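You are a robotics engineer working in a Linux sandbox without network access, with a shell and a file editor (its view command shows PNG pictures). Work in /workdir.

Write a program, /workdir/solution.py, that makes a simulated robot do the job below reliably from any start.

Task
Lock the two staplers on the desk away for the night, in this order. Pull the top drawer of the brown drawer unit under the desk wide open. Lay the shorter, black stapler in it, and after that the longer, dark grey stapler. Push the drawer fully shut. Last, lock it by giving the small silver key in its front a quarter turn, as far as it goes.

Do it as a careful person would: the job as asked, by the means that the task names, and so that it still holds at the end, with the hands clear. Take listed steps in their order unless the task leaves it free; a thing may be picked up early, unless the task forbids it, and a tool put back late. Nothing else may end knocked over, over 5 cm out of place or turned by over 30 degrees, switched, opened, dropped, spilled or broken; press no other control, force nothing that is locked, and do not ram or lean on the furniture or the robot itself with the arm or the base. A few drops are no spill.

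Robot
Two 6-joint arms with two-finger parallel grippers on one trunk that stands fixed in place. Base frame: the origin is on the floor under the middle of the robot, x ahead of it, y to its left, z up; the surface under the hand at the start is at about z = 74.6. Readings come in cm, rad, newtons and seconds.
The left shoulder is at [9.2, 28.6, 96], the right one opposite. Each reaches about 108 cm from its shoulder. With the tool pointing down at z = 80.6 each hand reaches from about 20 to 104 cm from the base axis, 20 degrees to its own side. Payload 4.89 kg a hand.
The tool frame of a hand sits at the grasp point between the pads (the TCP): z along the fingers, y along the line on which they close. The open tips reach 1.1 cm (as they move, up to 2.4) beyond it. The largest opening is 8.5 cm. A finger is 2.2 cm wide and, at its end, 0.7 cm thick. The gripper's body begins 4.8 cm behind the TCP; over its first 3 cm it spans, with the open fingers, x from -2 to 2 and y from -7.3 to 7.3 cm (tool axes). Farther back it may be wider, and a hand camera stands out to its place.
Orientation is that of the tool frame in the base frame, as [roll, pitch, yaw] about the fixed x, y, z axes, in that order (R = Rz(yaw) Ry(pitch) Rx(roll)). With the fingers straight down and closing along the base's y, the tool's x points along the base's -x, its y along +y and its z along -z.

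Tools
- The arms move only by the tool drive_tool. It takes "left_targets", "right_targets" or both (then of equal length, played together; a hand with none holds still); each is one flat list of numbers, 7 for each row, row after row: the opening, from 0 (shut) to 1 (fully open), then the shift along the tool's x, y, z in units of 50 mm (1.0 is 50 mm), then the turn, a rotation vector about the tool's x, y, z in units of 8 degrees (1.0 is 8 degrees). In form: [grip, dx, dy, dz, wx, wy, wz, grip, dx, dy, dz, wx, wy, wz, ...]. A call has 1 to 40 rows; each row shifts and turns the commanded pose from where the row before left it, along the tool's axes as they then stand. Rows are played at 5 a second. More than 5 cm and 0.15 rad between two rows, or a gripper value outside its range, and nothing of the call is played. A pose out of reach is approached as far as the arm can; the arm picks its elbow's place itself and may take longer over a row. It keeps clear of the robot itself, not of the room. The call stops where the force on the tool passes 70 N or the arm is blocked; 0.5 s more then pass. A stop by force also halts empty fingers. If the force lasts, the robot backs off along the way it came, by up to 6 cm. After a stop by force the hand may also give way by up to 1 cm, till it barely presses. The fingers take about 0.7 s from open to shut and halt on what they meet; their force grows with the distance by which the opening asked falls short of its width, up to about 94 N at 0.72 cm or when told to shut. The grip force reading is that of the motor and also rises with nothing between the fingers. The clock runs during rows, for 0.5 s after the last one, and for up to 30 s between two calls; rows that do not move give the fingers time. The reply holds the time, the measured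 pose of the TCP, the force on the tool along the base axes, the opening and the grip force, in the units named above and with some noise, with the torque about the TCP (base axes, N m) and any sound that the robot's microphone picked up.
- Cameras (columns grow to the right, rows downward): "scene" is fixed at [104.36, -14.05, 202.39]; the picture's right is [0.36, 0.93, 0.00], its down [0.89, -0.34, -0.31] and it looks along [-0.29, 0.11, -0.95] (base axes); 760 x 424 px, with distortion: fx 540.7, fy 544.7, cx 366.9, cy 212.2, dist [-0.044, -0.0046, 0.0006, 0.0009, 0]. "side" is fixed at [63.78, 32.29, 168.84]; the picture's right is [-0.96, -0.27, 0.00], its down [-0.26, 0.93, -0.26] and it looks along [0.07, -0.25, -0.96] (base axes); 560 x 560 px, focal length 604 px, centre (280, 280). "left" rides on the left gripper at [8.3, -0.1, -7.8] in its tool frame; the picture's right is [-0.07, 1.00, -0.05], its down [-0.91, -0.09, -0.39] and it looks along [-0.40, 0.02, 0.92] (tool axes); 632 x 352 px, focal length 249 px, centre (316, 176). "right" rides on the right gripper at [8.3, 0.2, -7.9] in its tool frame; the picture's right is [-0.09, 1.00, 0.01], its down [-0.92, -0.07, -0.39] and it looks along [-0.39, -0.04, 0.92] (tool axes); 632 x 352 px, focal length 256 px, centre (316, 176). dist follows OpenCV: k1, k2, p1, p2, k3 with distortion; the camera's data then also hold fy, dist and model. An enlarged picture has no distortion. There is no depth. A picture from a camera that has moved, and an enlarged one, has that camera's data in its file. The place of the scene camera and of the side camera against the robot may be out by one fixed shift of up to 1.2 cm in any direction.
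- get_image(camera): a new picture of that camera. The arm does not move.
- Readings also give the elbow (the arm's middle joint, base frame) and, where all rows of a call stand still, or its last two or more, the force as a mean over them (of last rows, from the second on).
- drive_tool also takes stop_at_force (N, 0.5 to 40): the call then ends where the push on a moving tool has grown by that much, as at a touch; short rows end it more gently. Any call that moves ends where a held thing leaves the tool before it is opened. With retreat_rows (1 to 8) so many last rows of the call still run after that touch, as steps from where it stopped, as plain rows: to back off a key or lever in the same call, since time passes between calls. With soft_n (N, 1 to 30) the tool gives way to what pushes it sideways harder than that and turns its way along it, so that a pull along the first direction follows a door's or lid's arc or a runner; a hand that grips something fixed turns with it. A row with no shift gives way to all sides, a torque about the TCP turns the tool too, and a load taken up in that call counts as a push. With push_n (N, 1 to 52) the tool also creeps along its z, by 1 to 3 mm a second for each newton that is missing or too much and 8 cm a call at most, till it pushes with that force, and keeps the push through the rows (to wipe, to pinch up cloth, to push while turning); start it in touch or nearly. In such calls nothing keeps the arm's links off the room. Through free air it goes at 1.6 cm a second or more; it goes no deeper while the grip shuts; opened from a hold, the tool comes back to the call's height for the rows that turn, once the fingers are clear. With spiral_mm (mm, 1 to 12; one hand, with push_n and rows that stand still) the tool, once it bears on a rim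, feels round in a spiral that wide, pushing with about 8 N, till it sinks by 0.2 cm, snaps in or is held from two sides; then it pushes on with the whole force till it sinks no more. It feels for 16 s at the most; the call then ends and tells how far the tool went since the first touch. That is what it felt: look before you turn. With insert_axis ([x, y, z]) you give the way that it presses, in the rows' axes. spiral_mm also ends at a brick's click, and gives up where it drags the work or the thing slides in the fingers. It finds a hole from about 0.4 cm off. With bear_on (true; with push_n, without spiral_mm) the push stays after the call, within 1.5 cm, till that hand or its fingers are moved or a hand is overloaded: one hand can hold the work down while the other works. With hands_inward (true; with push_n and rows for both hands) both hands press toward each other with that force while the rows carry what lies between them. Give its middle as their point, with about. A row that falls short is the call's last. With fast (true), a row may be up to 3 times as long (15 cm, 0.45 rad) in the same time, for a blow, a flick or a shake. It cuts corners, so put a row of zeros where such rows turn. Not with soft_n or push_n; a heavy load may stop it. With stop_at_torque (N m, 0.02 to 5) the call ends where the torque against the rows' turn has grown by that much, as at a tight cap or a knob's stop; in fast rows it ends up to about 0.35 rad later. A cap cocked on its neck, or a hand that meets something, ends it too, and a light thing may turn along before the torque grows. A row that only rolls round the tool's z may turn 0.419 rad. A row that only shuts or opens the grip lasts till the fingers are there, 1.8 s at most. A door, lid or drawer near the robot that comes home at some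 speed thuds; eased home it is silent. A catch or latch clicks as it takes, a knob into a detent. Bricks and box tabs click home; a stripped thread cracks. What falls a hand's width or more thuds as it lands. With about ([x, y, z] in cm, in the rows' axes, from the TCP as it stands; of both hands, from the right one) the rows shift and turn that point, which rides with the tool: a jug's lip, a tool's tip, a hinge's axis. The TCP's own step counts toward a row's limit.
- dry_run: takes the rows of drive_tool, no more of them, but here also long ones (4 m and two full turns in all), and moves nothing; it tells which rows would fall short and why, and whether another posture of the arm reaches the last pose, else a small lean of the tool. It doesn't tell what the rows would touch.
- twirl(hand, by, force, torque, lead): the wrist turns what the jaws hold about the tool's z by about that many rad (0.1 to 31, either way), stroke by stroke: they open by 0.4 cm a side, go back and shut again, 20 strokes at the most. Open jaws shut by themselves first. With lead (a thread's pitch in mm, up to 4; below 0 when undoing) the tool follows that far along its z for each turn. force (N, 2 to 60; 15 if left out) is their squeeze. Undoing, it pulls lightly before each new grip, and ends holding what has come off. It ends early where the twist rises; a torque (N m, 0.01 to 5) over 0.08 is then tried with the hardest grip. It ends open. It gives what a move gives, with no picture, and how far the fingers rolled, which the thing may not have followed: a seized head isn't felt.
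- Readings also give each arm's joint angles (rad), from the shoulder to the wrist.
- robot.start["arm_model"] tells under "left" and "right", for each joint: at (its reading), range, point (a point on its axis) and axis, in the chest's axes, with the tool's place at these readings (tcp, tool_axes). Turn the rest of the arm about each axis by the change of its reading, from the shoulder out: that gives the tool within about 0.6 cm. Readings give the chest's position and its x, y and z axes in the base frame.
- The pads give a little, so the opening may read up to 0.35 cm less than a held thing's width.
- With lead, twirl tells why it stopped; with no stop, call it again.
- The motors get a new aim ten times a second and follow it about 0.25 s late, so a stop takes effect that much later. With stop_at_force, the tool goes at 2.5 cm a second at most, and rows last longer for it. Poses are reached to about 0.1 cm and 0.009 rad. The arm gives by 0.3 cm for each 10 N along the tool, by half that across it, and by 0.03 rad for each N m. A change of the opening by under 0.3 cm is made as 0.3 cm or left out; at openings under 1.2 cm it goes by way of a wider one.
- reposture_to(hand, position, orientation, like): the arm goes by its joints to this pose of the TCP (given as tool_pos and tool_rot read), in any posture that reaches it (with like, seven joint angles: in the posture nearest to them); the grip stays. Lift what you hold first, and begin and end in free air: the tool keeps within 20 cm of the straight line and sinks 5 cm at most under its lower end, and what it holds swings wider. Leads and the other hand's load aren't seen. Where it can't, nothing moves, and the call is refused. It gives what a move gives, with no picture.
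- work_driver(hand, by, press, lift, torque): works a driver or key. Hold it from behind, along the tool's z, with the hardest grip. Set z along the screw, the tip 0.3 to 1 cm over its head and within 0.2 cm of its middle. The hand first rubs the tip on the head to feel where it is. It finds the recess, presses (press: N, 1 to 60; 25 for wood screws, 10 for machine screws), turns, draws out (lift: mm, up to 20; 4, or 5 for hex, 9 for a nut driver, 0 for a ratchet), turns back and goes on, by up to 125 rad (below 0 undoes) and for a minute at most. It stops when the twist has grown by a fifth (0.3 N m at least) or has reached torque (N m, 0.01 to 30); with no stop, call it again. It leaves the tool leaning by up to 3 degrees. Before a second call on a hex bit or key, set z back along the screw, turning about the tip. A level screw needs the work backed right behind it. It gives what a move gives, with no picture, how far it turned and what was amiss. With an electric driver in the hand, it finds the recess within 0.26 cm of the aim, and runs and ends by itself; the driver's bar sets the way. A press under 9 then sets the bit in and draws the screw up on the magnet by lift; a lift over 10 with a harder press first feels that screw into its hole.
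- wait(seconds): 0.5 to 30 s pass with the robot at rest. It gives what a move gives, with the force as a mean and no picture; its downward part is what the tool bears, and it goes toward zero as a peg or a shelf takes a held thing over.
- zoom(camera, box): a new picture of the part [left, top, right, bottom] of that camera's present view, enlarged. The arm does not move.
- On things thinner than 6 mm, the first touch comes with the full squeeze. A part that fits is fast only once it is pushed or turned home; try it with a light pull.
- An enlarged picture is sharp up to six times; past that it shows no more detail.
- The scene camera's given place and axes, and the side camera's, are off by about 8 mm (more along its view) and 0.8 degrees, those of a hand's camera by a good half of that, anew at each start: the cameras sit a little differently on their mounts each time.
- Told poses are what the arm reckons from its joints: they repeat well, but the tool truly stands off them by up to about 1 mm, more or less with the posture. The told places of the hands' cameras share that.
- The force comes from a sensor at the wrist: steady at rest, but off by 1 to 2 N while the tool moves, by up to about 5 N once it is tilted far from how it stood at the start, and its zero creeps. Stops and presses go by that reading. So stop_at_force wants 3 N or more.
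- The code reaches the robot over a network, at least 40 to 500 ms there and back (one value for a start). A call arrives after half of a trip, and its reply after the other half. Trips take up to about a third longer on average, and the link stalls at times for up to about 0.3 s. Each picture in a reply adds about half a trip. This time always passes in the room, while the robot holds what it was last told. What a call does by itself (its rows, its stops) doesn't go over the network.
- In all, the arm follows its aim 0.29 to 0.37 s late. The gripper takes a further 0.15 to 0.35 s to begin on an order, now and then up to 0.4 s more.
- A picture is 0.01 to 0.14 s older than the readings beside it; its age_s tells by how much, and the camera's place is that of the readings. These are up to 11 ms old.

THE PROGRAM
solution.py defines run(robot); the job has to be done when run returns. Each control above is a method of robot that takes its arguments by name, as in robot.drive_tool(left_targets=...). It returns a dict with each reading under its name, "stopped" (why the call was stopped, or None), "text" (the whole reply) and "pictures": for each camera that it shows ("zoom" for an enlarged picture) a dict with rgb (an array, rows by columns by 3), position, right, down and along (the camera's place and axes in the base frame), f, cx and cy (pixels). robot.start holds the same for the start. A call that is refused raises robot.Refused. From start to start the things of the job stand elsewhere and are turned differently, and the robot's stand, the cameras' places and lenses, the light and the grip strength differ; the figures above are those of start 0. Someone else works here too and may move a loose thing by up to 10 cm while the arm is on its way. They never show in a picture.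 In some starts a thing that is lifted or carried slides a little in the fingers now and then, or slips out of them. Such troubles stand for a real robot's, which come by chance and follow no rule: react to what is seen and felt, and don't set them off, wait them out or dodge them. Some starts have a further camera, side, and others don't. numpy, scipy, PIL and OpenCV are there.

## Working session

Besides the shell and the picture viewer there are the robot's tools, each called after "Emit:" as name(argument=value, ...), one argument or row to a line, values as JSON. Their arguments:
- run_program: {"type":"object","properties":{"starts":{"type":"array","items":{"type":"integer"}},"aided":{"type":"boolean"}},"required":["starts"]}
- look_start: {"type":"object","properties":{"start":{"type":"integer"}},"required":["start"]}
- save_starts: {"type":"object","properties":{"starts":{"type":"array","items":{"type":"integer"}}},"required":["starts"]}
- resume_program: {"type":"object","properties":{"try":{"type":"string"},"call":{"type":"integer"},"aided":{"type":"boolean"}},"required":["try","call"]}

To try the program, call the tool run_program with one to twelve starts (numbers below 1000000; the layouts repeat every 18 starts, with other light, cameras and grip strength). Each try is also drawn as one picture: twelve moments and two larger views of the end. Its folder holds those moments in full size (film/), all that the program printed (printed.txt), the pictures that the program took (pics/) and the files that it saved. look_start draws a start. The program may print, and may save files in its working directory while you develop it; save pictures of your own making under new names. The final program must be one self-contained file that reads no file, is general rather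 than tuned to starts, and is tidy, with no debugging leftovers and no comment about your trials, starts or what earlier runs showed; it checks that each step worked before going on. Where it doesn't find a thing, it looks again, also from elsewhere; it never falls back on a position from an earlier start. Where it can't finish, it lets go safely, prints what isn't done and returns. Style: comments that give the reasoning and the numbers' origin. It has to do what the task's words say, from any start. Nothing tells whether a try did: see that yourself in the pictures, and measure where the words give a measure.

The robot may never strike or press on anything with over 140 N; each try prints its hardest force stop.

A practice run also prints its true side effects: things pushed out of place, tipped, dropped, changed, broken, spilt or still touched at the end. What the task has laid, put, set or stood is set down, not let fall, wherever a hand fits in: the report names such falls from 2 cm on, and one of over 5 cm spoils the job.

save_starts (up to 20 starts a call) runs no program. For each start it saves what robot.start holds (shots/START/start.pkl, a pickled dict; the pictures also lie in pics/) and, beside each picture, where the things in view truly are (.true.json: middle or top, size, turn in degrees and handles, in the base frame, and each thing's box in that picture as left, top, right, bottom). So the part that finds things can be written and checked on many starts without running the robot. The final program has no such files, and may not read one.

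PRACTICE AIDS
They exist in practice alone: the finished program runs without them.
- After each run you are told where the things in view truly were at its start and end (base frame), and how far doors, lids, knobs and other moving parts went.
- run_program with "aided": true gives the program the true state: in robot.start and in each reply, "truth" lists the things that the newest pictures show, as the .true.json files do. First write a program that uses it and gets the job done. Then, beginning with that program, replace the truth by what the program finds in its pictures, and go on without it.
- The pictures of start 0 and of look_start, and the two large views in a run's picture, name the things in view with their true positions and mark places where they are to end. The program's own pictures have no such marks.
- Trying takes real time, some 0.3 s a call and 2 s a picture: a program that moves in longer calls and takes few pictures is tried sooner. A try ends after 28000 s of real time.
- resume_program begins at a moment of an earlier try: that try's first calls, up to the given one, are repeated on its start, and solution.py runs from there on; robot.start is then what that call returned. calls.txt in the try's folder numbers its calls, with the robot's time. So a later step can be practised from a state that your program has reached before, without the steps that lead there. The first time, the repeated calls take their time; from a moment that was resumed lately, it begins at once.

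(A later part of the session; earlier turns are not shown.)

```bash
cd /workdir/dev; cat src/d_unit.py src/e_stapler.py
```

```text
# ---------------------------------------------------------------- the drawer unit

def handle_boxes(out, z):
    """The bar and the two legs of a handle."""
    legs = [Box((out + FRONT_X, y - BAR_HALF, z - BAR_HALF), (out - BAR_HALF, y + BAR_HALF, z + BAR_HALF))
            for y in (BAR_HALF - HANDLE_HALF, HANDLE_HALF - BAR_HALF)]
    return [Box((out - BAR_HALF, -HANDLE_HALF, z - BAR_HALF),
                (out + BAR_HALF, HANDLE_HALF, z + BAR_HALF)), *legs]


class DrawerUnit:
    """Where the unit stands, fitted to all the left hand's views of it.

    The model's outlines (fronts, handles, lock plate) are drawn to the steps
    between brown and not brown in the pictures. The hand is turned differently
    from view to view, so the same fit also gives the camera's error on its
    mount, which is too large for the key if left in.
    """

    def __init__(self, origin, yaw):
        self.origin, self.yaw = np.array(origin, float), yaw
        self.size = 1.0                  # against the measures above
        self.lock_shift = np.zeros(3)
        self.mount = np.zeros(6)
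        self.openings = [0.0]            # how far the top drawer stood out, rest after rest
        self.views = []                  # (view, warmth, index of its opening)

    @property
    def frame(self):
        return Pose(self.origin, spin(Z, self.yaw))

    @property
    def opening(self):
        return self.openings[-1]

    @property
    def lock(self):
        return self.frame.out(self.size * LOCK + self.lock_shift + self.opening * X)

    def search(self, view):
        """Slide a coarse pattern of the front along the desk's edge; True if it is there."""
        heights = -HANDLE_PITCH * np.arange(3)
        groups = [[(FRONT_X, y, z) for y in (-18, -15, -12, 12, 15, 18) for z in range(-44, 0, 6)]
                  + [(FRONT_X, y, z + 2) for y in (-4, 0, 4) for z in heights],
                  [(0, y, z) for y in np.linspace(-7.5, 7.5, 7) for z in heights],
                  [(FRONT_X, y, z) for y in (-23, 23) for z in range(-44, 0, 6)]]
        frame, warmth = self.frame, view.warmth(1.2)
        shifts = np.mgrid[-5:5.1:0.5, -60:101:1.5, -1.5:1.6:1.0].reshape(3, -1).T
        origins = frame.out(shifts)
        best, found = 0.12, None   # under half of the step from brown to metal or floor
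        for yaw in self.yaw + np.array([-2, 0, 2]) * DEG:
            means = []
            for group in groups:
                pixels = view.pixels(origins[:, None] + np.array(group) @ spin(Z, yaw).T)
                inside = ((pixels > 0) & (pixels < warmth.shape[::-1])).all(-1)
                mean = (sample(warmth, pixels) * inside).sum(1) / np.maximum(inside.sum(1), 1)
                means.append(np.where(inside.mean(1) > 0.6, mean, np.nan))
            handles, sides = np.nan_to_num(means[0] - np.array(means[1:]))
            score = np.sqrt(np.maximum(handles, 0) * np.maximum(sides, 0))
            if score.max() > best:
                best, found = score.max(), (origins[score.argmax()], yaw)
        if found:
            self.origin, self.yaw = found
        return found is not None

    def edges(self, view, opening):
        """Model edges that a view should show.

        Gives rows of (point, way along, way to the brown side) for the shut unit,
        and for each what it belongs to: 0 carcass, 1 top drawer, 2 its lock.
        """
        eye = self.frame.into(view.camera.p)
        back = FRONT_X - FRONT_THICK
        lower = Box((back, FRONT_LEFT, FRONT_FOOT), (FRONT_X, FRONT_RIGHT, FRONT_JOINT))
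        top = Box((back + opening, FRONT_LEFT, FRONT_JOINT), (FRONT_X + opening, FRONT_RIGHT, FRONT_TOP))
        slab = Box((-40, FRONT_LEFT, FRONT_TOP), (FRONT_X, FRONT_RIGHT, UNIT_TOP))
        handles = [handle_boxes(opening * (k == 0), -k * HANDLE_PITCH) for k in range(3)]
        lock = LOCK + opening * X
        # The key's bow mirrors the brown front, so nothing behind it can be used.
        key = Box(lock + (1.0, -0.3, -1.3), lock + (BOW_OUT + 1.2, 0.3, 1.3))
        tray = Box((back, FRONT_LEFT, FRONT_JOINT), (back + opening, FRONT_RIGHT, FRONT_TOP))
        metal = [key, *sum(handles, [])]

        def meets(boxes, points):
            return np.any([box.on_ray(eye, points) for box in boxes], axis=0)

        rows, parts = [], []

        def keep(edges, part, front, against_room=False):
            brown, other = edges[:, 0] + 0.3 * edges[:, 2], edges[:, 0] - 0.3 * edges[:, 2]
            good = meets([front], brown) & ~meets(metal, brown) & ~meets([key], other)
            if against_room:
                good &= ~meets([lower, top, slab], other)
            if part == 0:
                good &= ~meets([top, tray], edges[:, 0])
            rows.append(edges[good] - (part > 0) * opening * np.outer(X, X))
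            parts.append(np.full(good.sum(), part))

        inward = np.array([1, 1, -1])[:, None]
        keep(lower.outline(eye, 2.5) * inward, 0, lower, against_room=True)
        keep(top.outline(eye, 1.5) * inward, 1, top, against_room=True)
        for k, boxes in enumerate(handles):
            for box in boxes:
                keep(box.outline(eye, 0.8), int(k == 0), lower if k else top)
        spokes = np.array([spin(X, angle)[:, 1] for angle in np.arange(0, 360, 12) * DEG])
        keep(np.stack([lock + LOCK_RADIUS * spokes, np.cross(X, spokes), spokes], 1), 2, top)
        return np.vstack(rows), np.hstack(parts)

    def place(self, points, parts, opening):
        """Model points in the base frame."""
        return self.frame.out(self.size * points + np.outer(parts > 0, opening * X)
                              + np.outer(parts == 2, self.lock_shift))

    def match(self, view, warmth, opening, reach):
        """Look up to reach (cm) to both sides of each model edge for its step in the picture."""
        edges, parts = self.edges(view, opening)
        points = self.place(edges[:, 0], parts, opening)
        seen = view.shows(points)
        edges, parts, points = edges[seen], parts[seen], points[seen]
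        pixels = view.pixels(points)
        along, brown = (view.pixels(points + 0.1 * edges[:, k] @ self.frame.R.T) - pixels for k in (1, 2))
        normals = normed(along[:, ::-1] * (1, -1))
        normals *= np.sign((normals * brown).sum(1))[:, None]
        per_cm = view.focal[0] / view.camera.into(points)[:, 2]
        offsets = np.outer(np.maximum(reach * per_cm, 2.5), np.linspace(-1, 1, 61))
        probes = pixels[:, None] + offsets[..., None] * normals[:, None]
        span = np.maximum(1.5, 0.06 * per_cm)[:, None, None] * normals[:, None]
        steps = sample(warmth, probes + span) - sample(warmth, probes - span)
        peak = steps.argmax(1)
        index = np.arange(len(peak))
        good = (steps[index, peak] > 0.07) & (peak % 60 > 0)   # the pictures' grain gives less
        return dict(points=edges[good, 0], parts=parts[good], pixels=probes[index, peak][good],
                    normals=normals[good], per_cm=per_cm[good], sought=parts)

    def misses(self, view, opening, match):
        """How far the model edges lie from their steps, in units of the expected scatter."""
        pixels = view.pixels(self.place(match["points"], match["parts"], opening))
        scatter = np.hypot(0.5, 0.05 * match["per_cm"])   # half a pixel and half a millimetre
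        return ((pixels - match["pixels"]) * match["normals"]).sum(1) / scatter

    def agreement(self, part):
        """The share of a part's edges that the newest view shows where the model has them."""
        view, warmth, _ = self.views[-1]
        match = self.match(view, warmth, self.opening, 0.4)
        near = np.abs(self.misses(view, self.opening, match)) < 2.5
        return (near & (match["parts"] == part)).sum() / max((match["sought"] == part).sum(), 12)

    def seek_opening(self, view):
        """Take the opening at which the view shows most of the top drawer's edges."""
        view.correct(self.mount)
        warmth = view.warmth(1.0)
        self.openings[-1] = max(np.arange(0, TRAVEL + 2, 0.5), key=lambda opening: (
            self.match(view, warmth, opening, 0.4)["parts"] > 0).sum())

    def add(self, *views, reaches=(1.0, 0.4)):
        """Fit again with further views, looking for the edges ever closer to the model."""
        self.views += [(view, view.warmth(1.0), len(self.openings) - 1) for view in views]

        def assume(v):
            self.origin, self.yaw, self.size = v[:3], v[3], 1 + v[4]
            self.lock_shift, self.mount, self.openings = v[5:8], v[8:14], list(v[14:])
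            for view, _, _ in self.views:
                view.correct(self.mount)

        values = np.hstack([self.origin, self.yaw, self.size - 1, self.lock_shift, self.mount, self.openings])
        # What is known beforehand, as a value and its spread. The mount's spread is the
        # robot description's; the place and the openings are left nearly free.
        known = np.hstack([values[:4], np.zeros(10), self.openings])
        spread = np.hstack([5, 5, 2, 0.1, 0.003, 0.03, 0.2, 0.2, [0.15] * 3, [0.15 * DEG] * 3,
                            [1] * len(self.openings)])

        def residuals(v, matches):
            assume(v)
            return np.hstack([self.misses(view, self.openings[k], match)
                              for (view, _, k), match in zip(self.views, matches)])

        def softened(v, matches):
            # Edges matched to the wrong step must count for little; what is known counts in full.
            misses = residuals(v, matches)
            return np.hstack([np.sign(misses) * np.sqrt(2 * np.log1p(misses**2 / 2)), (v - known) / spread])

        for reach in reaches:
            assume(values)
            matches = [self.match(view, warmth, self.openings[k], reach) for view, warmth, k in self.views]
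            values = least_squares(softened, values, x_scale=spread, args=(matches,), max_nfev=30).x
        assume(values)


# ---------------------------------------------------------------- the staplers

@dataclass(frozen=True)
class Kind:
    """A stapler's build, measured in close pictures; x runs from its middle to its nose."""
    name: str
    grip: float     # what the opening reads with the lever's sides between the pads
    hinge: float    # x of the lever's hinge
    hull: tuple     # corners of its convex hull as (x, half the width, height)

    @property
    def size(self):
        """Half the length, half the width, and the height."""
        return np.abs(self.hull).max(0)


BLACK = Kind("black stapler", 3.15, -4.7,
             ((-5.7, 1.6, 0), (4.8, 1.7, 0), (5.7, 1.0, 0.5),
              (-5.4, 1.45, 4.0), (4.5, 1.4, 5.2), (5.5, 0.9, 4.8)))
GREY = Kind("grey stapler", 3.88, -5.7,
            ((-6.7, 2.0, 0), (5.8, 2.1, 0), (6.8, 1.2, 0.5), (-6.9, 1.7, 3.4),
             (-4.0, 1.7, 4.8), (4.8, 1.6, 5.7), (5.7, 1.95, 4.8)))


@dataclass
class Stapler:
    kind: Kind
    place: np.ndarray   # the point of the desk under its middle
    yaw: float
    side: int = 0       # 0 upright, else on its left or right side
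    score: float = 0.0
    fresh: bool = True  # seen in the newest pictures

    @property
    def pose(self):
        """Level axes at its place, with x toward its nose."""
        return Pose(self.place, spin(Z, self.yaw))

    def hull(self):
        """Its hull's corners in the axes of its pose."""
        x, y, z = np.vstack([self.kind.hull, np.multiply(self.kind.hull, (1, -1, 1))]).T
        if self.side:
            y, z = self.side * (z - z.max() / 2), y + y.max()
        return np.stack([x, y, z], axis=1)

    def box(self):
        return Box(self.hull().min(0), self.hull().max(0), self.pose)

    def gap_to(self, other):
        """Roughly, the free distance between the two."""
        reach = self.kind.size[0] - self.kind.size[1]
        spine = self.pose.out(np.linspace((-reach, 0, 2), (reach, 0, 2), 9))
        return other.box().distance(spine).min() - self.kind.size[1]

    def shift_to(self, other):
        """How far its ends lie from those of another sighting, whichever is the nose."""
        ends = [s.pose.out(np.outer((-1, 1), self.kind.size[0] * X)) for s in (self, other)]
        return min(np.linalg.norm(ends[0] - ends[1][::way], axis=1).max() for way in (1, -1))


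class DeskMap:
    """One view's dark shapes on the desk, seen from above, and the staplers among them."""

    CELL = 0.2
    HEIGHT = 2.7   # of the map's plane over the desk: half a stapler, for the least parallax

    def __init__(self, view, frame):
        self.view, self.frame = view, frame
        self.corner = np.array([DESK_BACK - 5, DESK_END + 6, DESK_TOP + self.HEIGHT])
        self.eye = frame.into(view.camera.p) - self.corner
        x, y = np.mgrid[:DESK_EDGE + 3 - self.corner[0]:self.CELL, :140:self.CELL]
        grid = frame.out(np.stack([x, y, 0 * x], axis=-1) + self.corner)
        seen = view.shows(grid)
        wood = cv2.GaussianBlur(sample(view.woodness(), view.pixels(grid)), (0, 0), 0.7)
        # The bare desk's level is what is left when all smaller than a stapler is closed over.
        level = self.morph(cv2.medianBlur(wood, 5), cv2.MORPH_CLOSE, 14, 14)
        dark = wood < 0.47 * np.maximum(level, 50)
        self.seen = seen & ~self.floor(x + self.corner[0], y, seen * np.where(dark, 1, -1))
        # Highlights leave holes in the shapes; pens and print are thinner than a stapler.
        dark = self.morph((dark & self.seen).astype(np.uint8), cv2.MORPH_CLOSE, 1.6, 1.6)
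        self.dark = (self.morph(dark, cv2.MORPH_OPEN, 1.2, 1.2) > 0) & self.seen

    def floor(self, x, y, darkness):
        """The cells beyond the desk's edge, which a far camera's error shifts by some cm."""
        most, floor = 0, x > x.max()
        for slope in np.arange(-3, 3.1, 0.5) * DEG:
            rows = np.maximum((x - DESK_EDGE + 8 + slope * (y - 70)) / self.CELL, 0).astype(int)
            beyond = np.cumsum(np.bincount(rows.ravel(), darkness.ravel())[:0:-1])[::-1]
            if beyond.max() > most:
                most, floor = beyond.max(), rows > max(beyond.argmax() - 2, 0)
        return floor

    def morph(self, image, operation, deep, wide):
        kernel = np.ones([round(size / self.CELL) | 1 for size in (deep, wide)], np.uint8)
        return cv2.morphologyEx(image, operation, kernel)

    def covers(self, stapler):
        """Whether the view would show the stapler if it stood there."""
        return self.view.shows(stapler.pose.out(stapler.hull())).mean() > 0.85

    def scored(self, stapler, doubt=0.5):
        """The stapler with its score: the overlap over the union of its outline and the dark."""
        points = self.frame.into(stapler.pose.out(stapler.hull())) - self.corner
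        rays = points - self.eye
        cells = (self.eye - rays * self.eye[2] / np.minimum(rays[:, 2:], -1))[:, :2] / self.CELL
        lo = np.clip(cells.min(0) - 6, 0, self.dark.shape).astype(int)
        hi = np.clip(cells.max(0) + 7, 0, self.dark.shape).astype(int)
        if (hi - lo).min() < 5:
            return replace(stapler, score=0.0)
        outline = cv2.convexHull((16 * (cells - lo)[:, ::-1]).astype(np.int32))
        zones = np.zeros(hi - lo, np.uint8)
        cv2.polylines(zones, [outline], True, 1, thickness=10, shift=4)   # a rim of 1 cm
        cv2.fillConvexPoly(zones, outline, 2, shift=4)
        window = np.s_[lo[0]:hi[0], lo[1]:hi[1]]
        _, rim, overlap = np.bincount(zones[self.dark[window]], minlength=3)
        _, rim_shown, shown = np.bincount(zones[self.seen[window]], minlength=3)
        # Hidden cells count against it by the doubt, so that a glimpse does not pass for a stapler.
        whole = cv2.contourArea(outline) / 16**2 + 5 * cv2.arcLength(outline, True) / 16 + np.pi * 5**2
        hidden = max(whole - shown - rim_shown, 0)
        return replace(stapler, score=overlap / (shown + rim + doubt * hidden + 1))

    def refined(self, stapler):
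        """Climb to the best score nearby, in ever smaller steps."""
        best = self.scored(stapler)
        for step in (0.8, 0.4, 0.2, 0.1):
            while True:
                axes = best.pose.R
                trial = max((self.scored(replace(best, place=best.place + axes @ (dx, dy, 0),
                                                 yaw=best.yaw + turn / 5))
                             for dx, dy, turn in step * np.vstack([np.eye(3), -np.eye(3)])), key=score)
                if trial.score <= best.score:
                    break
                best = trial
        return best

    def candidates(self, kind):
        """The best few fits of one kind to each dark shape of about the right size."""
        count, labels, stats, _ = cv2.connectedComponentsWithStats(self.dark.astype(np.uint8))
        found = []
        for label in range(1, count):
            if not 20 < stats[label, cv2.CC_STAT_AREA] * self.CELL**2 < 300:   # half of one to both
                continue
            core = self.morph((labels == label).astype(np.uint8), cv2.MORPH_ERODE, 1.2, 1.2)
            seeds = [self.scored(Stapler(kind, self.frame.out(self.corner + (*xy, -self.HEIGHT)), yaw))
                     for xy in np.argwhere(core[::6, ::6]) * 6 * self.CELL
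                     for yaw in np.arange(0, 180, 20) * DEG]
            for _ in range(3):
                seeds = [seed for seed in seeds if seed.score > 0.45]
                if not seeds:
                    break
                top = max(seeds, key=score)
                seeds = [seed for seed in seeds if seed.shift_to(top) > 4]
                top = self.refined(top)
                found += [self.refined(replace(top, yaw=top.yaw + flip, side=side))
                          for flip in (0, np.pi) for side in (0, 1, -1)]
        return [stapler for stapler in found if self.frame.into(stapler.place)[0] > DESK_BACK + 3]


def score(stapler):
    """A sighting's merit. A stapler stands upright unless the picture clearly says otherwise."""
    return stapler.score - 0.05 * abs(stapler.side)


def likeliest(sightings):
    """The sightings that explain the pictures best: one of each kind at most, not in one place."""
    def worth(choice):
        if len(choice) == 2 and choice[0].gap_to(choice[1]) < -1:
            return -1
        return sum(score(stapler) - 0.65 for stapler in choice)   # in full view they score 0.8 to 0.95

    choices = product(*([None] + [s for s in sightings if s.kind is kind] for kind in (BLACK, GREY)))
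    return max(([stapler for stapler in choice if stapler] for choice in choices), key=worth)
```

```bash
cd /workdir/dev; cat src/f_room.py src/g_body.py
```

```text
# ---------------------------------------------------------------- planning

class Room:
    """What the arms must keep clear of, and ways through it."""

    # Generous boxes round what the pictures show beside the unit, in unit axes.
    FURNITURE = [Box((-90, -30, -56), (DESK_EDGE, 170, DESK_TOP)),           # desk
                 Box((-90, -30, 0), (DESK_BACK, 170, DESK_TOP + 14)),        # its back row of things
                 Box((-90, -30, 0), (DESK_BACK - 2, 62, 68)),                # lamp and file box
                 Box((DESK_BACK, 112, 0), (-27, 170, DESK_TOP + 12)),        # scales
                 Box((-60, FRONT_LEFT, -56), (FRONT_X, FRONT_RIGHT, UNIT_TOP)),
                 Box((FRONT_X, -HANDLE_HALF, -31), (BAR_HALF, HANDLE_HALF, -14)),   # lower handles
                 Box((-90, -60, -56), (200, -32, 200)),                      # wall
                 Box((34, -33, -56), (84, -10, -16)),                        # suitcase
                 Box((46, 3, -56), (94, 50, -8)),                            # chair
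                 Box((84, 3, -56), (100, 42, 29))]                           # its back
    # The shut top drawer: front, sides, bottom, the lock's barrel, the key's shaft, the handle.
    DRAWER = [Box((FRONT_X - FRONT_THICK, FRONT_LEFT, FRONT_JOINT), (FRONT_X, FRONT_RIGHT, FRONT_TOP)),
              Box((-45, -INSIDE_HALF - 2, FRONT_JOINT), (FRONT_X, -INSIDE_HALF, 1.5)),
              Box((-45, INSIDE_HALF, FRONT_JOINT), (FRONT_X, INSIDE_HALF + 2, 1.5)),
              Box((-45, -INSIDE_HALF, FRONT_JOINT), (FRONT_X, INSIDE_HALF, DRAWER_FLOOR)),
              Box(LOCK - (7, 1, 1), LOCK + (0, 1, 1)),
              Box(LOCK - 0.2, LOCK + (BOW_OUT + 1.2, 0.2, 0.2)),
              *handle_boxes(0, 0)]
    # The robot's crossbar, column and mast, in base axes.
    STAND = [Box((-14, -56, 73), (16, 56, 80)), Box((-10, -10, 0), (10, 10, 73)),
             Box((-13, -5, 80), (-3, 5, 200))]

    def __init__(self, arms):
        self.arms = arms
        self.unit = None
        self.staplers = {}   # those on the desk, by kind, as last seen
        self.random = np.random.default_rng(0)

    def gaps(self, arm, q, width, openings=None, held=None, moved=None):
        """Free distance round each ball (posture, ball), less a margin of 0.3 of its radius.

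        The drawer may be given an opening for each posture, one kind of stapler
        may be held, or one stapler thought of as standing elsewhere.
        """
        centres, radii = arm.balls(q, width)
        local = self.unit.frame.into(centres)
        slid = local - np.reshape(self.unit.opening if openings is None else openings, (-1, 1, 1)) * X
        staplers = self.staplers | ({moved.kind: moved} if moved else {})
        things = [stapler.box() for kind, stapler in staplers.items() if kind is not held]
        gaps = np.min([box.distance(points)
                       for boxes, points in ((self.FURNITURE, local), (self.DRAWER, slid),
                                             (self.STAND + things, centres))
                       for box in boxes], axis=0)

        def keep_from(first, others, sizes):
            apart = np.linalg.norm(centres[:, first:, None] - others[:, None], axis=-1) - sizes
            gaps[:, first:] = np.minimum(gaps[:, first:], apart.min(-1))

        others, sizes = next(other for other in self.arms if other is not arm).standing()
        big = sizes > 1.5   # the wider margin to the other arm covers its fingers
        keep_from(0, others[None, big], sizes[big] + 6)
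        keep_from(arm.WRIST, centres[:, :arm.FOREARM], radii[:arm.FOREARM] + 2)
        keep_from(arm.HAND, centres[:, arm.FOREARM:arm.WRIST], radii[arm.FOREARM:arm.WRIST] + 2)
        return gaps - 1.3 * radii

    def follow(self, arm, poses, width, wrist=1, **state):
        """Joint angles along the poses, or None if out of reach or too near to anything."""
        q = arm.solve(poses, wrist)
        return q if q is not None and self.gaps(arm, q, width, **state).min() >= 0 else None

    def route(self, arm, goal):
        """Postures from the present one to the goal, joined by free lines in joint space.

        Where the straight line is blocked, random branches grow from both ends till they meet.
        """
        ends = np.array([arm.q, goal])
        # In passing, each ball keeps 2 cm more than its margin, unless it has less at an end.
        wanted = np.minimum(self.gaps(arm, ends, arm.width).min(0) - 0.2, 2)

        def free(a, b):
            q = np.linspace(a, b, int(np.abs(b - a).max() / 0.05) + 2)
            gaps = self.gaps(arm, q, arm.width)
            centres = arm.chain(q)[0][3] - arm.shoulder
            # The robot steers the wrist through its singular place itself, so leave more room there.
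            return ((gaps >= wanted).all() and (gaps[np.abs(q[:, 4]) < SINGULAR, arm.HAND:] > 6).all()
                    and np.hypot(*centres.T[:2]).min() > arm.offset + 3)

        if free(*ends):
            return list(ends)
        trees = [[[end]] for end in ends]
        for turn in range(600):
            tree, other = trees[turn % 2], trees[1 - turn % 2]
            branch = tree[int(len(tree) * self.random.random() ** 2)]
            q = branch[-1] + self.random.random() * (0.6 * (other[0][0] - branch[-1])
                                                     + self.random.normal(0, 0.4, 6))
            if arm.leeway(q) < 0 or not free(branch[-1], q):
                continue
            tree.append(branch + [q])
            nearest = min(other, key=lambda path: np.linalg.norm(path[-1] - q))
            if free(q, nearest[-1]):
                path = (tree[-1] + nearest[::-1])[::1 - 2 * (turn % 2)]
                for k in range(len(path) - 2, 0, -1):
                    if free(path[k - 1], path[k + 1]):
                        del path[k]
                return path
        raise Trouble(f"the {arm.side} arm finds no free way")


# ---------------------------------------------------------------- moving and looking

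class Body:
    """The robot's controls in terms of poses."""

    def __init__(self, robot):
        self.robot, self.reply = robot, robot.start
        self.arms = [Arm(robot.start, side) for side in ("left", "right")]
        self.room = Room(self.arms)

    def call(self, control, **arguments):
        try:
            return getattr(self.robot, control)(**arguments)
        except self.robot.Refused as refusal:
            raise Trouble(f"{control} was refused: {refusal}") from refusal

    def command(self, control, **arguments):
        """Run a control that moves; gives why it stopped, or None."""
        self.reply = self.call(control, **arguments)
        for arm in self.arms:
            arm.read(self.reply)
        return self.reply["stopped"]

    def view(self, camera):
        return View(self.call("get_image", camera=camera)["pictures"][camera], self.arms)

    def close_up(self, camera, view, point, half):
        """An enlarged picture of what lies within half (cm) of a point of the present view."""
        size = half * view.focal[0] / view.camera.into(point)[2]
        box = np.clip(view.pixels(point) + [[-size], [size]], 0, view.rgb.shape[1::-1])
        reply = self.call("zoom", camera=camera, box=box.astype(int).ravel().tolist())
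        return View(reply["pictures"]["zoom"], self.arms)

    def play(self, arm, poses, **options):
        """Drive through the poses, one to a row; the first is where the tool stands."""
        rows = np.array([[arm.asked / OPEN, *(a.into(b.p) / 5), *(a.turn_to(b) / (8 * DEG))]
                         for a, b in zip(poses, poses[1:])])
        for k in range(0, len(rows), 40):
            targets = {f"{arm.side}_targets": rows[k:k + 40].ravel().tolist()}
            if stopped := self.command("drive_tool", **targets, **options):
                return stopped
        return None

    def move(self, arm, pose, step=2.5, **options):
        """Go straight to a pose at step cm a row; gives why it stopped early, or None."""
        return self.play(arm, line([arm.tool, pose], step), **options)

    def reach(self, arm, pose, step=2.5):
        """The same through free air, where it has to arrive."""
        self.arrived(arm, pose, self.move(arm, pose, step))

    def arrived(self, arm, pose, stopped):
        if stopped or np.linalg.norm(arm.tool.p - pose.p) > 1.5:
            raise Trouble(f"the {arm.side} hand did not arrive: {stopped or 'it fell short'}")

    def grip(self, arm, width, rows=1, **options):
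        arm.asked = min(width, OPEN)
        self.play(arm, [arm.tool] * (rows + 1), **options)

    def travel(self, arm, goal):
        """Go to a posture by a free way, resting at each corner so as not to cut it."""
        route = self.room.route(arm, goal)
        for corner in route[1:]:
            # As many rows as keep the fastest part of the leg within 4 cm and 0.12 rad a row.
            probe = arm.poses(np.linspace(arm.q, corner, 21))
            pace = max(max(np.linalg.norm(b.p - a.p) / 4, np.linalg.norm(a.turn_to(b)) / 0.12)
                       for a, b in zip(probe, probe[1:]))
            q = np.linspace(arm.q, corner, int(max(20 * pace, np.abs(corner - arm.q).max() / 0.12)) + 2)
            regular = np.abs(q[:, 4]) >= SINGULAR
            regular[[0, -1]] = True
            rows = np.flatnonzero(regular)
            for k, part in enumerate(np.split(q[rows], np.flatnonzero(np.diff(rows) > 1) + 1)):
                poses = arm.poses(part)
                if k:
                    angles = Rotation.from_matrix(poses[0].R).as_euler("xyz")
                    self.arrived(arm, poses[0], self.command(
                        "reposture_to", hand=arm.side, position=poses[0].p.tolist(),
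                        orientation=angles.tolist(), like=np.insert(part[0], 2, 0).tolist()))
                self.arrived(arm, poses[-1], self.play(arm, line([arm.tool, *poses[1:]], 4.8, 0.145)))

    def go(self, arm, poses, wrist=1):
        """Travel to the first of the poses that is free and in reach; False if none is."""
        for pose in poses:
            q = self.room.follow(arm, [pose], arm.width, wrist)
            if q is not None:
                if np.abs(q[0] - arm.q).max() > 0.01:
                    self.travel(arm, q[0])
                return True
        return False
```

```bash
cd /workdir/dev; cat src/h_drawer.py src/z_run.py rec.py build.py
```

```text
# ---------------------------------------------------------------- the drawer and its key

class DrawerWork:
    """The left hand's work at the unit."""

    BAR_OPENING = 3.0   # 0.65 cm a side over the bar's diagonal; wider, a fingertip meets the front
    BOW_OPENING = 3.6   # takes the 2.2 cm bow however it is turned

    def __init__(self, body):
        self.body, self.room, self.arm = body, body.room, body.arms[0]
        self.key_angle = 0.0

    @property
    def unit(self):
        return self.room.unit

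    @property
    def outward(self):
        return self.unit.frame.R[:, 0]

    def viewpoints(self, y):
        """Poses from which the camera sees the whole front past the fingers."""
        axes = pointing(spin(Y, -65 * DEG) @ -X, X)
        return [self.unit.frame @ Pose((self.unit.opening + x, y + aside, z), axes)
                for aside in (0, 12) for x, z in ((22, 22), (26, 30), (16, 34))]

    def find(self):
        """Find the desk's edge, then the unit under it."""
        body, arm = self.body, self.arm
        edge = find_desk_edge([body.view(camera) for camera in body.robot.start["pictures"]])
        if edge is None:
            for each in body.arms:   # from higher up, the next try sees more
                body.reach(each, each.tool.shifted(6 * Z))
            raise Trouble("the desk's edge is not seen")
        outward, point = edge
        frame = Pose(point - DESK_EDGE * outward + HANDLE_HEIGHT * Z, spin(Z, heading(outward)))
        # Till it is seen, plan as if the unit, and the wall beside it, stood close to the left.
        guess = frame.out((0, frame.into(arm.shoulder)[1] - 35, 0)), heading(outward)
        self.room.unit = DrawerUnit(*guess)
        for y in (None, 0, 30, 60):
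            if y is not None and not body.go(arm, self.viewpoints(y)):
                continue
            view, unit = body.view(arm.side), DrawerUnit(*guess)
            if unit.search(view):
                unit.add(view, reaches=(2, 1, 0.4))
                if unit.agreement(0) > 0.5:
                    self.room.unit = unit
                    return
        raise Trouble("the drawer unit is not seen")

    def look(self):
        """Add the present view to the unit's fit, which must then explain the top drawer."""
        view = self.body.view(self.arm.side)
        self.unit.add(view)
        if self.unit.agreement(1) < 0.5:
            self.unit.seek_opening(view)
            self.unit.add()
        if self.unit.agreement(1) < 0.5:
            self.unit.views.pop()
            raise Trouble("the top drawer's handle is not seen")

    def handle_pose(self, style, opening):
        """The tool on the bar, tilted down and skewed along it, which leaves the pads flat on it."""
        tilt, skew, along, roll, _ = style
        z = np.cos(skew * DEG) * spin(Y, -tilt * DEG) @ -X - np.sin(skew * DEG) * Y
        # The tips reach 1.3 cm past the bar's middle; skewed, their corners do.
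        pose = Pose((opening, along, 0), pointing(z, roll * Y)).back(1.1 + abs(skew) / 100)
        return self.unit.frame @ pose

    def handle_style(self, goal):
        """The plainest grip with which the arm can come, slide the drawer and leave."""
        def awkwardness(style):
            tilt, skew, along, _, wrist = style
            return abs(tilt - 30) / 15 + abs(skew) / 10 + abs(along) / 3 + (wrist * self.arm.q[4] < 0)

        styles = product((30, 20, 40, 45, 10, 0), (0, 10, -10, 20, -20, 30, -30, 40),
                         (0, 2.5, -2.5, 4.5, -4.5), (1, -1), (1, -1))
        # One centimetre more at both ends leaves room for what later views correct.
        way = np.sign(goal - TRAVEL / 2)
        openings = np.pad(np.linspace(self.unit.opening - way, goal + way, 16), 3, mode="edge")
        backs = np.pad(np.zeros(16), 3, mode="linear_ramp", end_values=4.5)
        for style in sorted(styles, key=awkwardness):
            shut = self.handle_pose(style, 0)
            poses = [shut.shifted(opening * self.outward).back(back) for opening, back in zip(openings, backs)]
            q = self.arm.solve(poses, style[4])
            if q is not None and self.room.gaps(self.arm, q[openings >= 0], self.BAR_OPENING,
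                                                openings[openings >= 0]).min() >= 0:
                return style
        raise Trouble("the handle is out of reach")

    @contextmanager
    def holding_handle(self, goal):
        """Hold the bar; yields a function that tells the opening from the hand's place."""
        body, arm, unit = self.body, self.arm, self.unit
        style = self.handle_style(goal)
        body.grip(arm, self.BAR_OPENING)
        if not body.go(arm, [self.handle_pose(style, unit.opening).back(far) for far in (12, 8, 4.5)], style[4]):
            raise Trouble("there is no room before the handle")
        self.look()
        body.reach(arm, self.handle_pose(style, unit.opening).back(3.5))
        self.look()
        grip = self.handle_pose(style, unit.opening)
        began = unit.opening
        try:
            body.move(arm, grip, 0.4, stop_at_force=6)
            if np.linalg.norm(arm.tool.p - grip.p) > 0.7:
                raise Trouble("the fingers met something before the bar lay between them")
            body.grip(arm, 0, rows=4, soft_n=5)
            taken = arm.tool.p
            unit.openings.append(began)

            def opening():
                if not 0.8 < arm.width < 2.0:   # the bar is 1.2 cm square, 1.7 over its edges
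                    raise Trouble(f"the bar is not between the fingers, which stand {arm.width} cm apart")
                unit.openings[-1] = began + (arm.tool.p - taken) @ self.outward
                return unit.opening

            yield opening
        finally:
            body.grip(arm, self.BAR_OPENING)
            body.reach(arm, arm.tool.back(4.5), 1)
        self.look()

    def slide(self, by, step, **options):
        """Move the held drawer; the hand gives way sideways, so that the runners guide it."""
        return self.body.move(self.arm, self.arm.tool.shifted(by * self.outward), step, soft_n=6, **options)

    def open(self):
        if self.body.go(self.arm, self.viewpoints(3)):
            self.look()
        with self.holding_handle(TRAVEL) as opening:
            if opening() < 2:
                self.slide(2.5, 0.3)   # slowly out of the catch
            self.slide(TRAVEL - 3 - opening(), 1.5)
            # Feel for the runners' end. A stiff drawer sets off the stop too: then pull harder.
            for force in (12, 25, 40):
                if opening() < TRAVEL - 1:
                    self.slide(TRAVEL + 1 - opening(), 0.3, stop_at_force=force)
            opening()
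        if self.unit.opening < 0.92 * TRAVEL:
            raise Trouble(f"the drawer stands only {self.unit.opening:.1f} cm open")

    def shut(self):
        body, arm = self.body, self.arm
        with self.holding_handle(0) as opening:
            if opening() > 2.5:
                self.slide(2 - opening(), 1.5)
            # Ease it home, and press harder only as long as its catch has not clicked.
            for force in (20, 40):
                self.slide(-1.5 - opening(), 0.2, stop_at_force=force)
                if "click" in body.reply["text"] and opening() < 0.5:
                    break
            else:
                body.play(arm, [arm.tool] * 8, push_n=52, insert_axis=(-self.outward @ arm.tool.R).tolist())
            opening()
        if self.unit.opening > 0.4:
            raise Trouble(f"the drawer still stands {self.unit.opening:.1f} cm open")

    def key_pose(self, style, angle, out=0):
        """The tool on the bow, which is upright at angle 0 and turns clockwise to lock."""
        tilt, roll, _ = style
        bow = self.unit.lock + (BOW_OUT + out) * self.outward
        axes = self.unit.frame.R @ pointing(spin(Y, -tilt * DEG) @ -X, roll * Z)
        return Pose(bow, axes).back(1.3).turned(-self.outward, angle, bow)

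    def key_style(self):
        """A grip with which the wrist has the whole quarter turn, and ten degrees, before it."""
        angles = np.linspace(0, 100, 21) * DEG
        for style in product((20, 10, 30, 0, -10, -20, 40, -30, -40), (1, -1), (-1, 1)):
            if all(self.room.follow(self.arm, [self.key_pose(style, angle, out) for angle in angles],
                                    self.BOW_OPENING, style[2]) is not None for out in (0, 5)):
                return style
        raise Trouble("the key is out of reach")

    def lock(self):
        body, arm, unit = self.body, self.arm, self.unit
        style = self.key_style()
        body.grip(arm, self.BOW_OPENING)
        # Close-ups of the lock plate along the turn to come give its axis to half a millimetre.
        for angle, out in ((90 * DEG, 5), (45 * DEG, 5), (self.key_angle, 5)):
            if not body.go(arm, [self.key_pose(style, angle, out)], style[2]):
                raise Trouble("there is no room before the key")
            view = body.view(arm.side)
            unit.add(view, body.close_up(arm.side, view, unit.lock, 4))
        if unit.agreement(2) < 0.4:
            raise Trouble("the lock is not seen")
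        grip = self.key_pose(style, self.key_angle)
        try:
            body.move(arm, grip, 0.4, stop_at_force=5)
            if np.linalg.norm(arm.tool.p - grip.p) > 0.7:
                raise Trouble("the fingers met something before the key lay between them")
            body.grip(arm, 0, rows=4, soft_n=3)
            self.turn_key(self.key_pose(style, 0))
        finally:
            body.grip(arm, self.BOW_OPENING)
            body.reach(arm, arm.tool.shifted(5 * self.outward), 1)

    def turn_key(self, upright):
        """Turn the held key to its stop. The flat bow between flat pads turns as they do."""
        body, arm = self.body, self.arm

        def turn(to, step, torque):
            axis = self.unit.lock
            count = int(abs(to - self.key_angle) / step) + 2
            stopped = body.play(arm, [arm.tool.turned(-self.outward, angle, axis)
                                      for angle in np.linspace(0, to - self.key_angle, count)],
                                stop_at_torque=torque)
            if not 0.1 < arm.width < 0.6:   # the bow is 0.3 cm thick
                raise Trouble(f"the key is not flat between the fingers, which stand {arm.width} cm apart")
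            self.key_angle = -self.outward @ upright.R @ upright.turn_to(arm.tool)
            return stopped

        # A stiff lock gets a firmer twist, but never more than fingers give a small key.
        for torque in (0.4, 0.7, 1.0):
            if self.key_angle < 75 * DEG and turn(80 * DEG, 0.05, torque):
                continue
            if turn(100 * DEG, 0.015, torque) and self.key_angle > 86 * DEG:
                return
        raise Trouble(f"the key has no stop at a quarter turn: it stands at {self.key_angle / DEG:.0f} degrees")

    def leave(self):
        """Draw the hand well clear of the unit."""
        tool = self.arm.tool
        poses = [tool.shifted(out * self.outward + up * Z) for out in (12, 8, 4) for up in (15, 8, 0)]
        self.body.go(self.arm, poses, np.sign(self.arm.q[4]))


# ---------------------------------------------------------------- the job

def run(robot):
    body = Body(robot)
    drawer, staplers = DrawerWork(body), StaplerWork(body)
    # Each step checks its own result and ends with the hands free, so it can be tried again.
    steps = [("find the drawer unit", drawer.find, 3),
             ("look over the desk", staplers.survey, 2),
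             ("pull the top drawer open", drawer.open, 4),
             ("lay in the black stapler", lambda: staplers.stow(BLACK), 6),
             ("lay in the grey stapler", lambda: staplers.stow(GREY), 6),
             ("push the drawer shut", drawer.shut, 4),
             ("lock it", drawer.lock, 3),
             ("draw the hand back", drawer.leave, 2)]
    for k, (name, step, tries) in enumerate(steps):
        for _ in range(tries):
            try:
                step()
                break
            except Trouble as trouble:
                print(f"Trying to {name}: {trouble}.")
        else:
            print("Not done:", "; ".join(name for name, _, _ in steps[k:]) + ".")
            return
    print("Done: both staplers lie in the top drawer, which is shut and locked.")

# ---- dev recorder
import pickle, sys, traceback, time
np.set_printoptions(precision=2, suppress=True, linewidth=200)
PICS, TRUTH, LOG = [], {}, open('log.txt', 'w')
def log(*a): print(*a, file=LOG, flush=True)
def _truth(r):
    for x in r.get('truth') or []: TRUTH[x['name']] = x
_call = Body.call
def _rec(self, control, **kw):
    if not TRUTH: _truth(self.robot.start)
    r = _call(self, control, **kw); _truth(r)
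    names = [f.name for f in traceback.extract_stack()]; names = names[len(names) - names[::-1].index('run'):-1]
    where = '.'.join(n for n in names if n not in ('command', 'play', '<lambda>', '__enter__', '__exit__', 'view'))
    U = self.room.unit
    if control in ('get_image', 'zoom'):
        p = dict(r['pictures']['zoom' if control == 'zoom' else kw['camera']])
        p.update(name='%d %s' % (len(PICS), where), cam=kw['camera'], T=dict(TRUTH), read={k: v for k, v in self.reply.items() if k not in ('pictures', 'truth')},
                 unit=U and dict(origin=U.origin.copy(), yaw=U.yaw, mount=U.mount.copy(), opening=U.opening, k=len(U.openings)),
                 known=[(s.kind.name, s.place, s.yaw, s.side) for s in self.room.staplers.values()])
        PICS.append(p); log('   pic', p['name'], kw['camera'])
    else:
        h = kw.get('hand') or ('right' if 'right_targets' in kw else 'left'); F = U.frame if U else Pose()
        log('%.1f' % r['t'], where, h[0], control if control != 'drive_tool' else len(kw[h + '_targets']) // 7, 'p', F.into(r[h + '_tool_pos']), 'F', np.round(r[h + '_wrist_force'] @ F.R, 1), 'M', r[h + '_wrist_torque'] @ F.R,
            'w', r[h + '_width'], (r['stopped'] or '')[:110], *[l[:160] for l in r['text'].split('\n') if not l.startswith(('left_', 'right_', 'chest', 't:', 'left joints', 'right joints', 'stopped'))])
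    return r
Body.call = _rec
_add = DrawerUnit.add
def _add2(self, *v, **k):
    _add(self, *v, **k); e = ''
    if 'drawer key' in TRUTH: e = 'lockerr %s trueopen %s' % ((self.lock - TRUTH['drawer key']['pivot']) @ self.frame.R, TRUTH.get('top drawer', {}).get('now'))
    log('   fit', self.origin, '%.2f' % (self.yaw / DEG), 'size %.3f' % self.size, 'ls', self.lock_shift, 'mount', self.mount[:3], self.mount[3:] / DEG, 'open', np.array(self.openings), 'agree', np.array([self.agreement(p) for p in range(3)]), e)
DrawerUnit.add = _add2
def _show(s, frame):
    e = ''
    if s.kind.name in TRUTH:
        T = TRUTH[s.kind.name]; yaw = np.radians(T['yaw'] + 90); e = ' err %s %.0f' % (((s.place - T['centre']) @ spin(Z, yaw))[:2], wrap(s.yaw - yaw) / DEG)
    return '%s%s %.2f %s %.0f%s%s' % (s.kind.name[:5], ' SIDE' * abs(s.side), s.score, frame.into(s.place)[:2], wrap(s.yaw - heading(frame.R[:, 0])) / DEG, ' old' * (not s.fresh), e)
_look = StaplerWork.look
def _look2(self, *c):
    r = _look(self, *c); log('   seen', *[_show(s, self.frame) + ';' for s in self.room.staplers.values()]); return r
StaplerWork.look = _look2
_run = run
def run(robot):
    t = time.process_time()
    try: globals().get('explore', _run)(robot)
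    except Exception: traceback.print_exc(file=sys.stdout)
    finally: pickle.dump((PICS, {k: v for k, v in robot.start.items()}), open('pics.pkl', 'wb')); log('cpu', time.process_time() - t)
import glob,sys
src=''.join(open(f).read() for f in sorted(glob.glob('/workdir/dev/src/*.py')))
open('/workdir/dev/sol.py','w').write(src)
if len(sys.argv)>1:
    extra='' if sys.argv[1]=='final' else ''.join(open('/workdir/dev/'+f).read() for f in sys.argv[1:])
    open('/workdir/solution.py','w').write(src+extra)
```

```bash
cd /workdir/dev; cat src/i_stow.py
```

```text
# ---------------------------------------------------------------- carrying the staplers

@dataclass
class Transfer:
    """How one hand takes a stapler from where it stands to another place."""
    arm: Arm
    hold: Pose       # the tool in the stapler's axes
    opening: float   # of the fingers on their way down
    side: int        # how the stapler lay for this hold
    vias: tuple = ()
    target: Pose = None


class StaplerWork:
    """Finding the staplers and bringing them into the open drawer."""

    HOVER = 11.0   # this far back from its grip, the hand's camera sees the whole stapler

    def __init__(self, body):
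        self.body, self.room = body, body.room
        self.left, self.right = body.arms
        self.stowed = {}     # the pose in the drawer, by kind
        self.mistaken = []   # sightings that the fingers showed to be something else

    @property
    def frame(self):
        return self.room.unit.frame

    def look(self, *cameras):
        """Bring what is known of the staplers on the desk up to date."""
        maps = []
        for camera in cameras:
            view = self.body.view(camera)
            if camera == self.left.side:
                view.correct(self.room.unit.mount)
            maps.append(DeskMap(view, self.frame))
        known = self.room.staplers
        sightings = [s for desk in maps for kind in (BLACK, GREY) if kind not in self.stowed
                     for s in desk.candidates(kind)
                     if not any(s.kind is wrong.kind and s.shift_to(wrong) < 4 for wrong in self.mistaken)]
        # One that is out of view still counts, but for less than any clear new sighting.
        sightings += [replace(s, score=min(s.score, 0.75), fresh=False) for s in known.values()
                      if not any(desk.covers(s) for desk in maps)]
        self.room.staplers = {}
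        for s in likeliest(sightings):
            # Upright, both ends look much alike; keep the earlier choice, so the grip stays the same.
            if s.kind in known and not s.side and np.cos(s.yaw - known[s.kind].yaw) < 0:
                s.yaw += np.pi
            self.room.staplers[s.kind] = s

    def survey(self):
        """Look at the desk with all cameras, then take the right arm out of the way."""
        self.look(*self.body.robot.start["pictures"])
        self.park(self.right)

    def overhead(self, arm, places):
        """Travel to the first good one of some places, high over the desk, fingers down."""
        points = [self.frame.out((x, y, DESK_TOP + 26)) for x, y in places]
        return self.body.go(arm, [Pose(p, pointing(-Z, arm.shoulder - p)) for p in points])

    def park(self, arm):
        x, y, _ = self.frame.into(arm.shoulder)
        places = (product((15, 25), (0, 10)) if arm is self.left
                  else product((x - 38, x - 46, x - 30), (max(y, 125), y)))
        if not self.overhead(arm, places):
            raise Trouble(f"the {arm.side} arm has no place to wait")

    def find(self, kind):
        """Look from ever more places till the stapler is seen clearly."""
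        def searches():
            yield self.body.robot.start["pictures"]
            for arm, ys in ((self.left, (50, 25, 0)), (self.right, (95, 70))):
                for y in ys:
                    if self.overhead(arm, product((-12, -4, 4, 12), [y])):
                        yield [arm.side]
                self.park(arm)
            yield self.body.robot.start["pictures"]

        for cameras in searches():
            self.look(*cameras)
            if kind in self.room.staplers and self.room.staplers[kind].score > 0.8:
                break
        if kind not in self.room.staplers:
            raise Trouble(f"the {kind.name} is not seen on the desk")
        return self.room.staplers[kind]

    def grips(self, arm, stapler):
        """The workable grips across a stapler, the most upright and central first."""
        # Lying on its side it is taken at the hinge, where the squeeze cannot work the lever.
        shifts = [(stapler.kind.hinge, -0.7 * stapler.side)] if stapler.side else [(0, 0), (2, 0), (-2, 0)]
        toward = 1 if stapler.pose.into(arm.shoulder)[0] > 0 else -1
        for opening, shift, lean, roll in product((OPEN, 6.5, 5.5), shifts, (0, 10, 20, 30), (toward, -toward)):
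            # Leaning along the stapler lengthens the reach and leaves the pads flat on its sides.
            z = spin(Y, toward * lean * DEG) @ -Z
            # The fingertips end just over the base plate, which is wider than the lever.
            height = (0.8 if stapler.side else 1.5) + 2.3 * -z[2] + FINGER_HALF * abs(z[0])
            transfer = Transfer(arm, Pose((*shift, height), pointing(z, roll * X)), opening, stapler.side)
            if self.can_take(transfer, stapler):
                yield transfer

    def can_take(self, transfer, stapler):
        grip = stapler.pose @ transfer.hold
        return transfer.side == stapler.side and self.room.follow(
            transfer.arm, line([grip.back(self.HOVER), grip]), transfer.opening, moved=stapler) is not None

    def way(self, transfer, stapler):
        """The tool's corners from the grip to the setting down.

        The stapler travels 3 cm over the desk, so that it would not fall far, and
        8 cm high only where the other one is near enough to have been put in its way.
        """
        places = [stapler.place, *transfer.vias, transfer.target.p]
        places = np.array([(x, y, stapler.place[2]) for x, y, _ in places])
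        lengths = np.linalg.norm(np.diff(places, axis=0), axis=1) + 1e-6
        turn = wrap(heading(transfer.target.R[:, 0]) - stapler.yaw)
        yaws = stapler.yaw + turn * np.cumsum([0, *lengths]) / lengths.sum()
        level = [Pose(place, spin(Z, yaw)) for place, yaw in zip(places, yaws)]
        others = [s.box() for kind, s in self.room.staplers.items() if kind is not stapler.kind]
        corners = [stapler.pose]
        for a, b in zip(level, level[1:]):
            near = any(box.distance(np.linspace(a.p, b.p, 30)).min() < 17 for box in others)
            lift = (8 if near else 3) * Z
            if abs(corners[-1].p[2] - a.p[2] - lift[2]) > 1:
                corners.append(a.shifted(lift))
            corners.append(b.shifted(lift))
        return [pose @ transfer.hold for pose in (*corners, transfer.target)]

    def can_carry(self, transfer, stapler):
        arm, end = transfer.arm, transfer.target @ transfer.hold
        return arm.solve([end]) is not None and self.room.follow(
            arm, line([*self.way(transfer, stapler), end.shifted(self.HOVER * Z)], 3, 0.15),
            stapler.kind.grip + 2.5, held=stapler.kind) is not None

    def into_drawer(self, stapler):
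        """A transfer by the left hand, over the desk for as long as it reaches, or None."""
        # Lengthwise, side by side: the gripper's body then just fits between the drawer's sides.
        slots = [self.frame @ Pose((self.room.unit.opening - back, y, DRAWER_FLOOR), spin(Z, yaw))
                 for back in (20, 17, 23) for y in (-5, 5) for yaw in (0, np.pi)]
        slots = [slot for slot in slots
                 if all(abs(slot.into(taken.p)[1]) > 4.9 for taken in self.stowed.values())]
        detours = [(self.frame.out((x, y, 0)),) for x, y in ((-11, 3), (-8, 15), (-8, 30))
                   if y < self.frame.into(stapler.place)[1]]
        for grip in self.grips(self.left, stapler):
            for vias, slot in product([*detours, ()], slots):
                transfer = replace(grip, vias=vias, target=slot)
                if self.can_carry(transfer, stapler):
                    return transfer
        return None

    def along_desk(self, stapler):
        """A transfer by the right hand to a free spot from which the left can take it, or None."""
        grips = list(self.grips(self.right, stapler))
        others = [s for kind, s in self.room.staplers.items() if kind is not stapler.kind]
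        for x, y, flip in product((-19, -16, -13.5), (50, 40, 60, 70, 30, 80), (0, np.pi)):
            place = self.frame.out((x, y, DESK_TOP))
            toward = normed((self.left.shoulder - place) * (1, 1, 0))
            there = replace(stapler, place=place, yaw=heading(toward) + flip)
            if any(there.gap_to(other) < 7 for other in others):
                continue
            transfers = (replace(grip, target=there.pose) for grip in grips)
            transfer = next((t for t in transfers if self.can_carry(t, stapler)), None)
            # The left hand must manage even if the stapler comes to stand 1.5 cm farther off.
            if transfer and self.into_drawer(replace(there, place=place - 1.5 * toward)):
                return transfer
        return None

    def stow(self, kind):
        """Lay one stapler in the drawer, aiming anew for as long as it is not where it was."""
        transfer = None
        for _ in range(10):
            stapler = self.room.staplers.get(kind) or self.find(kind)
            if not (transfer and self.can_take(transfer, stapler) and self.can_carry(transfer, stapler)):
                for arm in self.body.arms:
                    self.park(arm)
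                transfer = self.into_drawer(stapler) or self.along_desk(stapler)
            if transfer is None:
                del self.room.staplers[kind]
                raise Trouble(f"neither hand can take the {kind.name} where it stands")
            arm = transfer.arm
            if arm.asked != transfer.opening:
                self.body.grip(arm, transfer.opening)
            self.body.go(arm, [(stapler.pose @ transfer.hold).back(self.HOVER)])
            self.look(arm.side)
            seen = self.room.staplers.get(kind)
            if (seen and seen.fresh and seen.shift_to(stapler) < 2.5 and np.cos(seen.yaw - stapler.yaw) > 0
                    and self.can_take(transfer, seen) and self.can_carry(transfer, seen)
                    and self.take(transfer, seen)):
                self.carry(transfer, seen)
                if arm is self.left:
                    return
                transfer = None
        raise Trouble(f"the {kind.name} could not be gripped")

    def still_there(self, arm, stapler):
        view = self.body.view(arm.side)
        if arm is self.left:
            view.correct(self.room.unit.mount)
        return DeskMap(view, self.frame).scored(stapler, doubt=0.05).score > 0.6

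    def take(self, transfer, stapler):
        """Come down round the stapler and grip it; False, and back up, if it is not there."""
        body, arm, kind = self.body, transfer.arm, stapler.kind
        grip = stapler.pose @ transfer.hold
        # Look with the fingertips just over it, and again before they close.
        for pose in (grip.back(6), grip):
            stopped = body.move(arm, pose, 0.5, stop_at_force=5)
            if (stopped and np.linalg.norm(arm.tool.p - pose.p) > 0.7) or not self.still_there(arm, stapler):
                break
        else:
            body.grip(arm, kind.grip - 1)   # the full squeeze, and a clear drop if it slips out
            # The two kinds differ by 0.7 cm in width, which settles which one this is.
            if abs(arm.width - kind.grip) < (1.5 if stapler.side else 0.36) and self.holds(arm):
                return True
            if self.holds(arm) and len(self.stowed) == 0:
                self.mistaken.append(stapler)
            body.grip(arm, transfer.opening)
        body.reach(arm, grip.back(self.HOVER))
        return False

    def holds(self, arm):
        return arm.width > arm.asked + 0.4

    def carry(self, transfer, stapler):
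        """Take the gripped stapler along its way and set it down."""
        body, arm, kind = self.body, transfer.arm, stapler.kind
        _, *corners, end = self.way(transfer, stapler)
        del self.room.staplers[kind]
        # Even if it has swung in the fingers, it cannot touch from 5 cm up.
        if corners[-1].p[2] > end.p[2] + 6:
            corners.append(end.shifted(5 * Z))
        try:
            for corner in corners:
                body.reach(arm, corner, 2)
                if not self.holds(arm):
                    raise Trouble(f"the {kind.name} slipped out of the fingers")
        finally:
            placed = self.set_down(arm, transfer.hold)
        if placed is None:
            raise Trouble(f"the {kind.name} slipped out of the fingers")
        if arm is self.left:
            self.stowed[kind] = placed
        else:
            self.room.staplers[kind] = replace(stapler, place=transfer.target.p, yaw=heading(placed.R[:, 0]))

    def set_down(self, arm, hold):
        """Lower what is held till it bears, let go and rise; gives its pose, or None if lost."""
        body, placed = self.body, None
        x, y, z = self.frame.into((arm.tool @ hold.inverse()).p)
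        ground = DESK_TOP if x < DESK_EDGE else DRAWER_FLOOR
        rest = arm.tool.shifted((ground - z) * Z)
        # A touch well above the ground is an end that hangs low, or noise: go on a little firmer.
        for force in (3, 6, 6):
            if self.holds(arm) and arm.tool.p[2] > rest.p[2] + 0.6:
                body.move(arm, rest.shifted(-1.2 * Z), 0.2, stop_at_force=force)
        if self.holds(arm):
            placed = arm.tool @ hold.inverse()
        body.grip(arm, arm.asked + 3.5)
        top = self.frame.out((0, 0, DESK_TOP))[2] + hold.p[2] + self.HOVER
        body.reach(arm, arm.tool.shifted((top - arm.tool.p[2]) * Z))
        return placed
```

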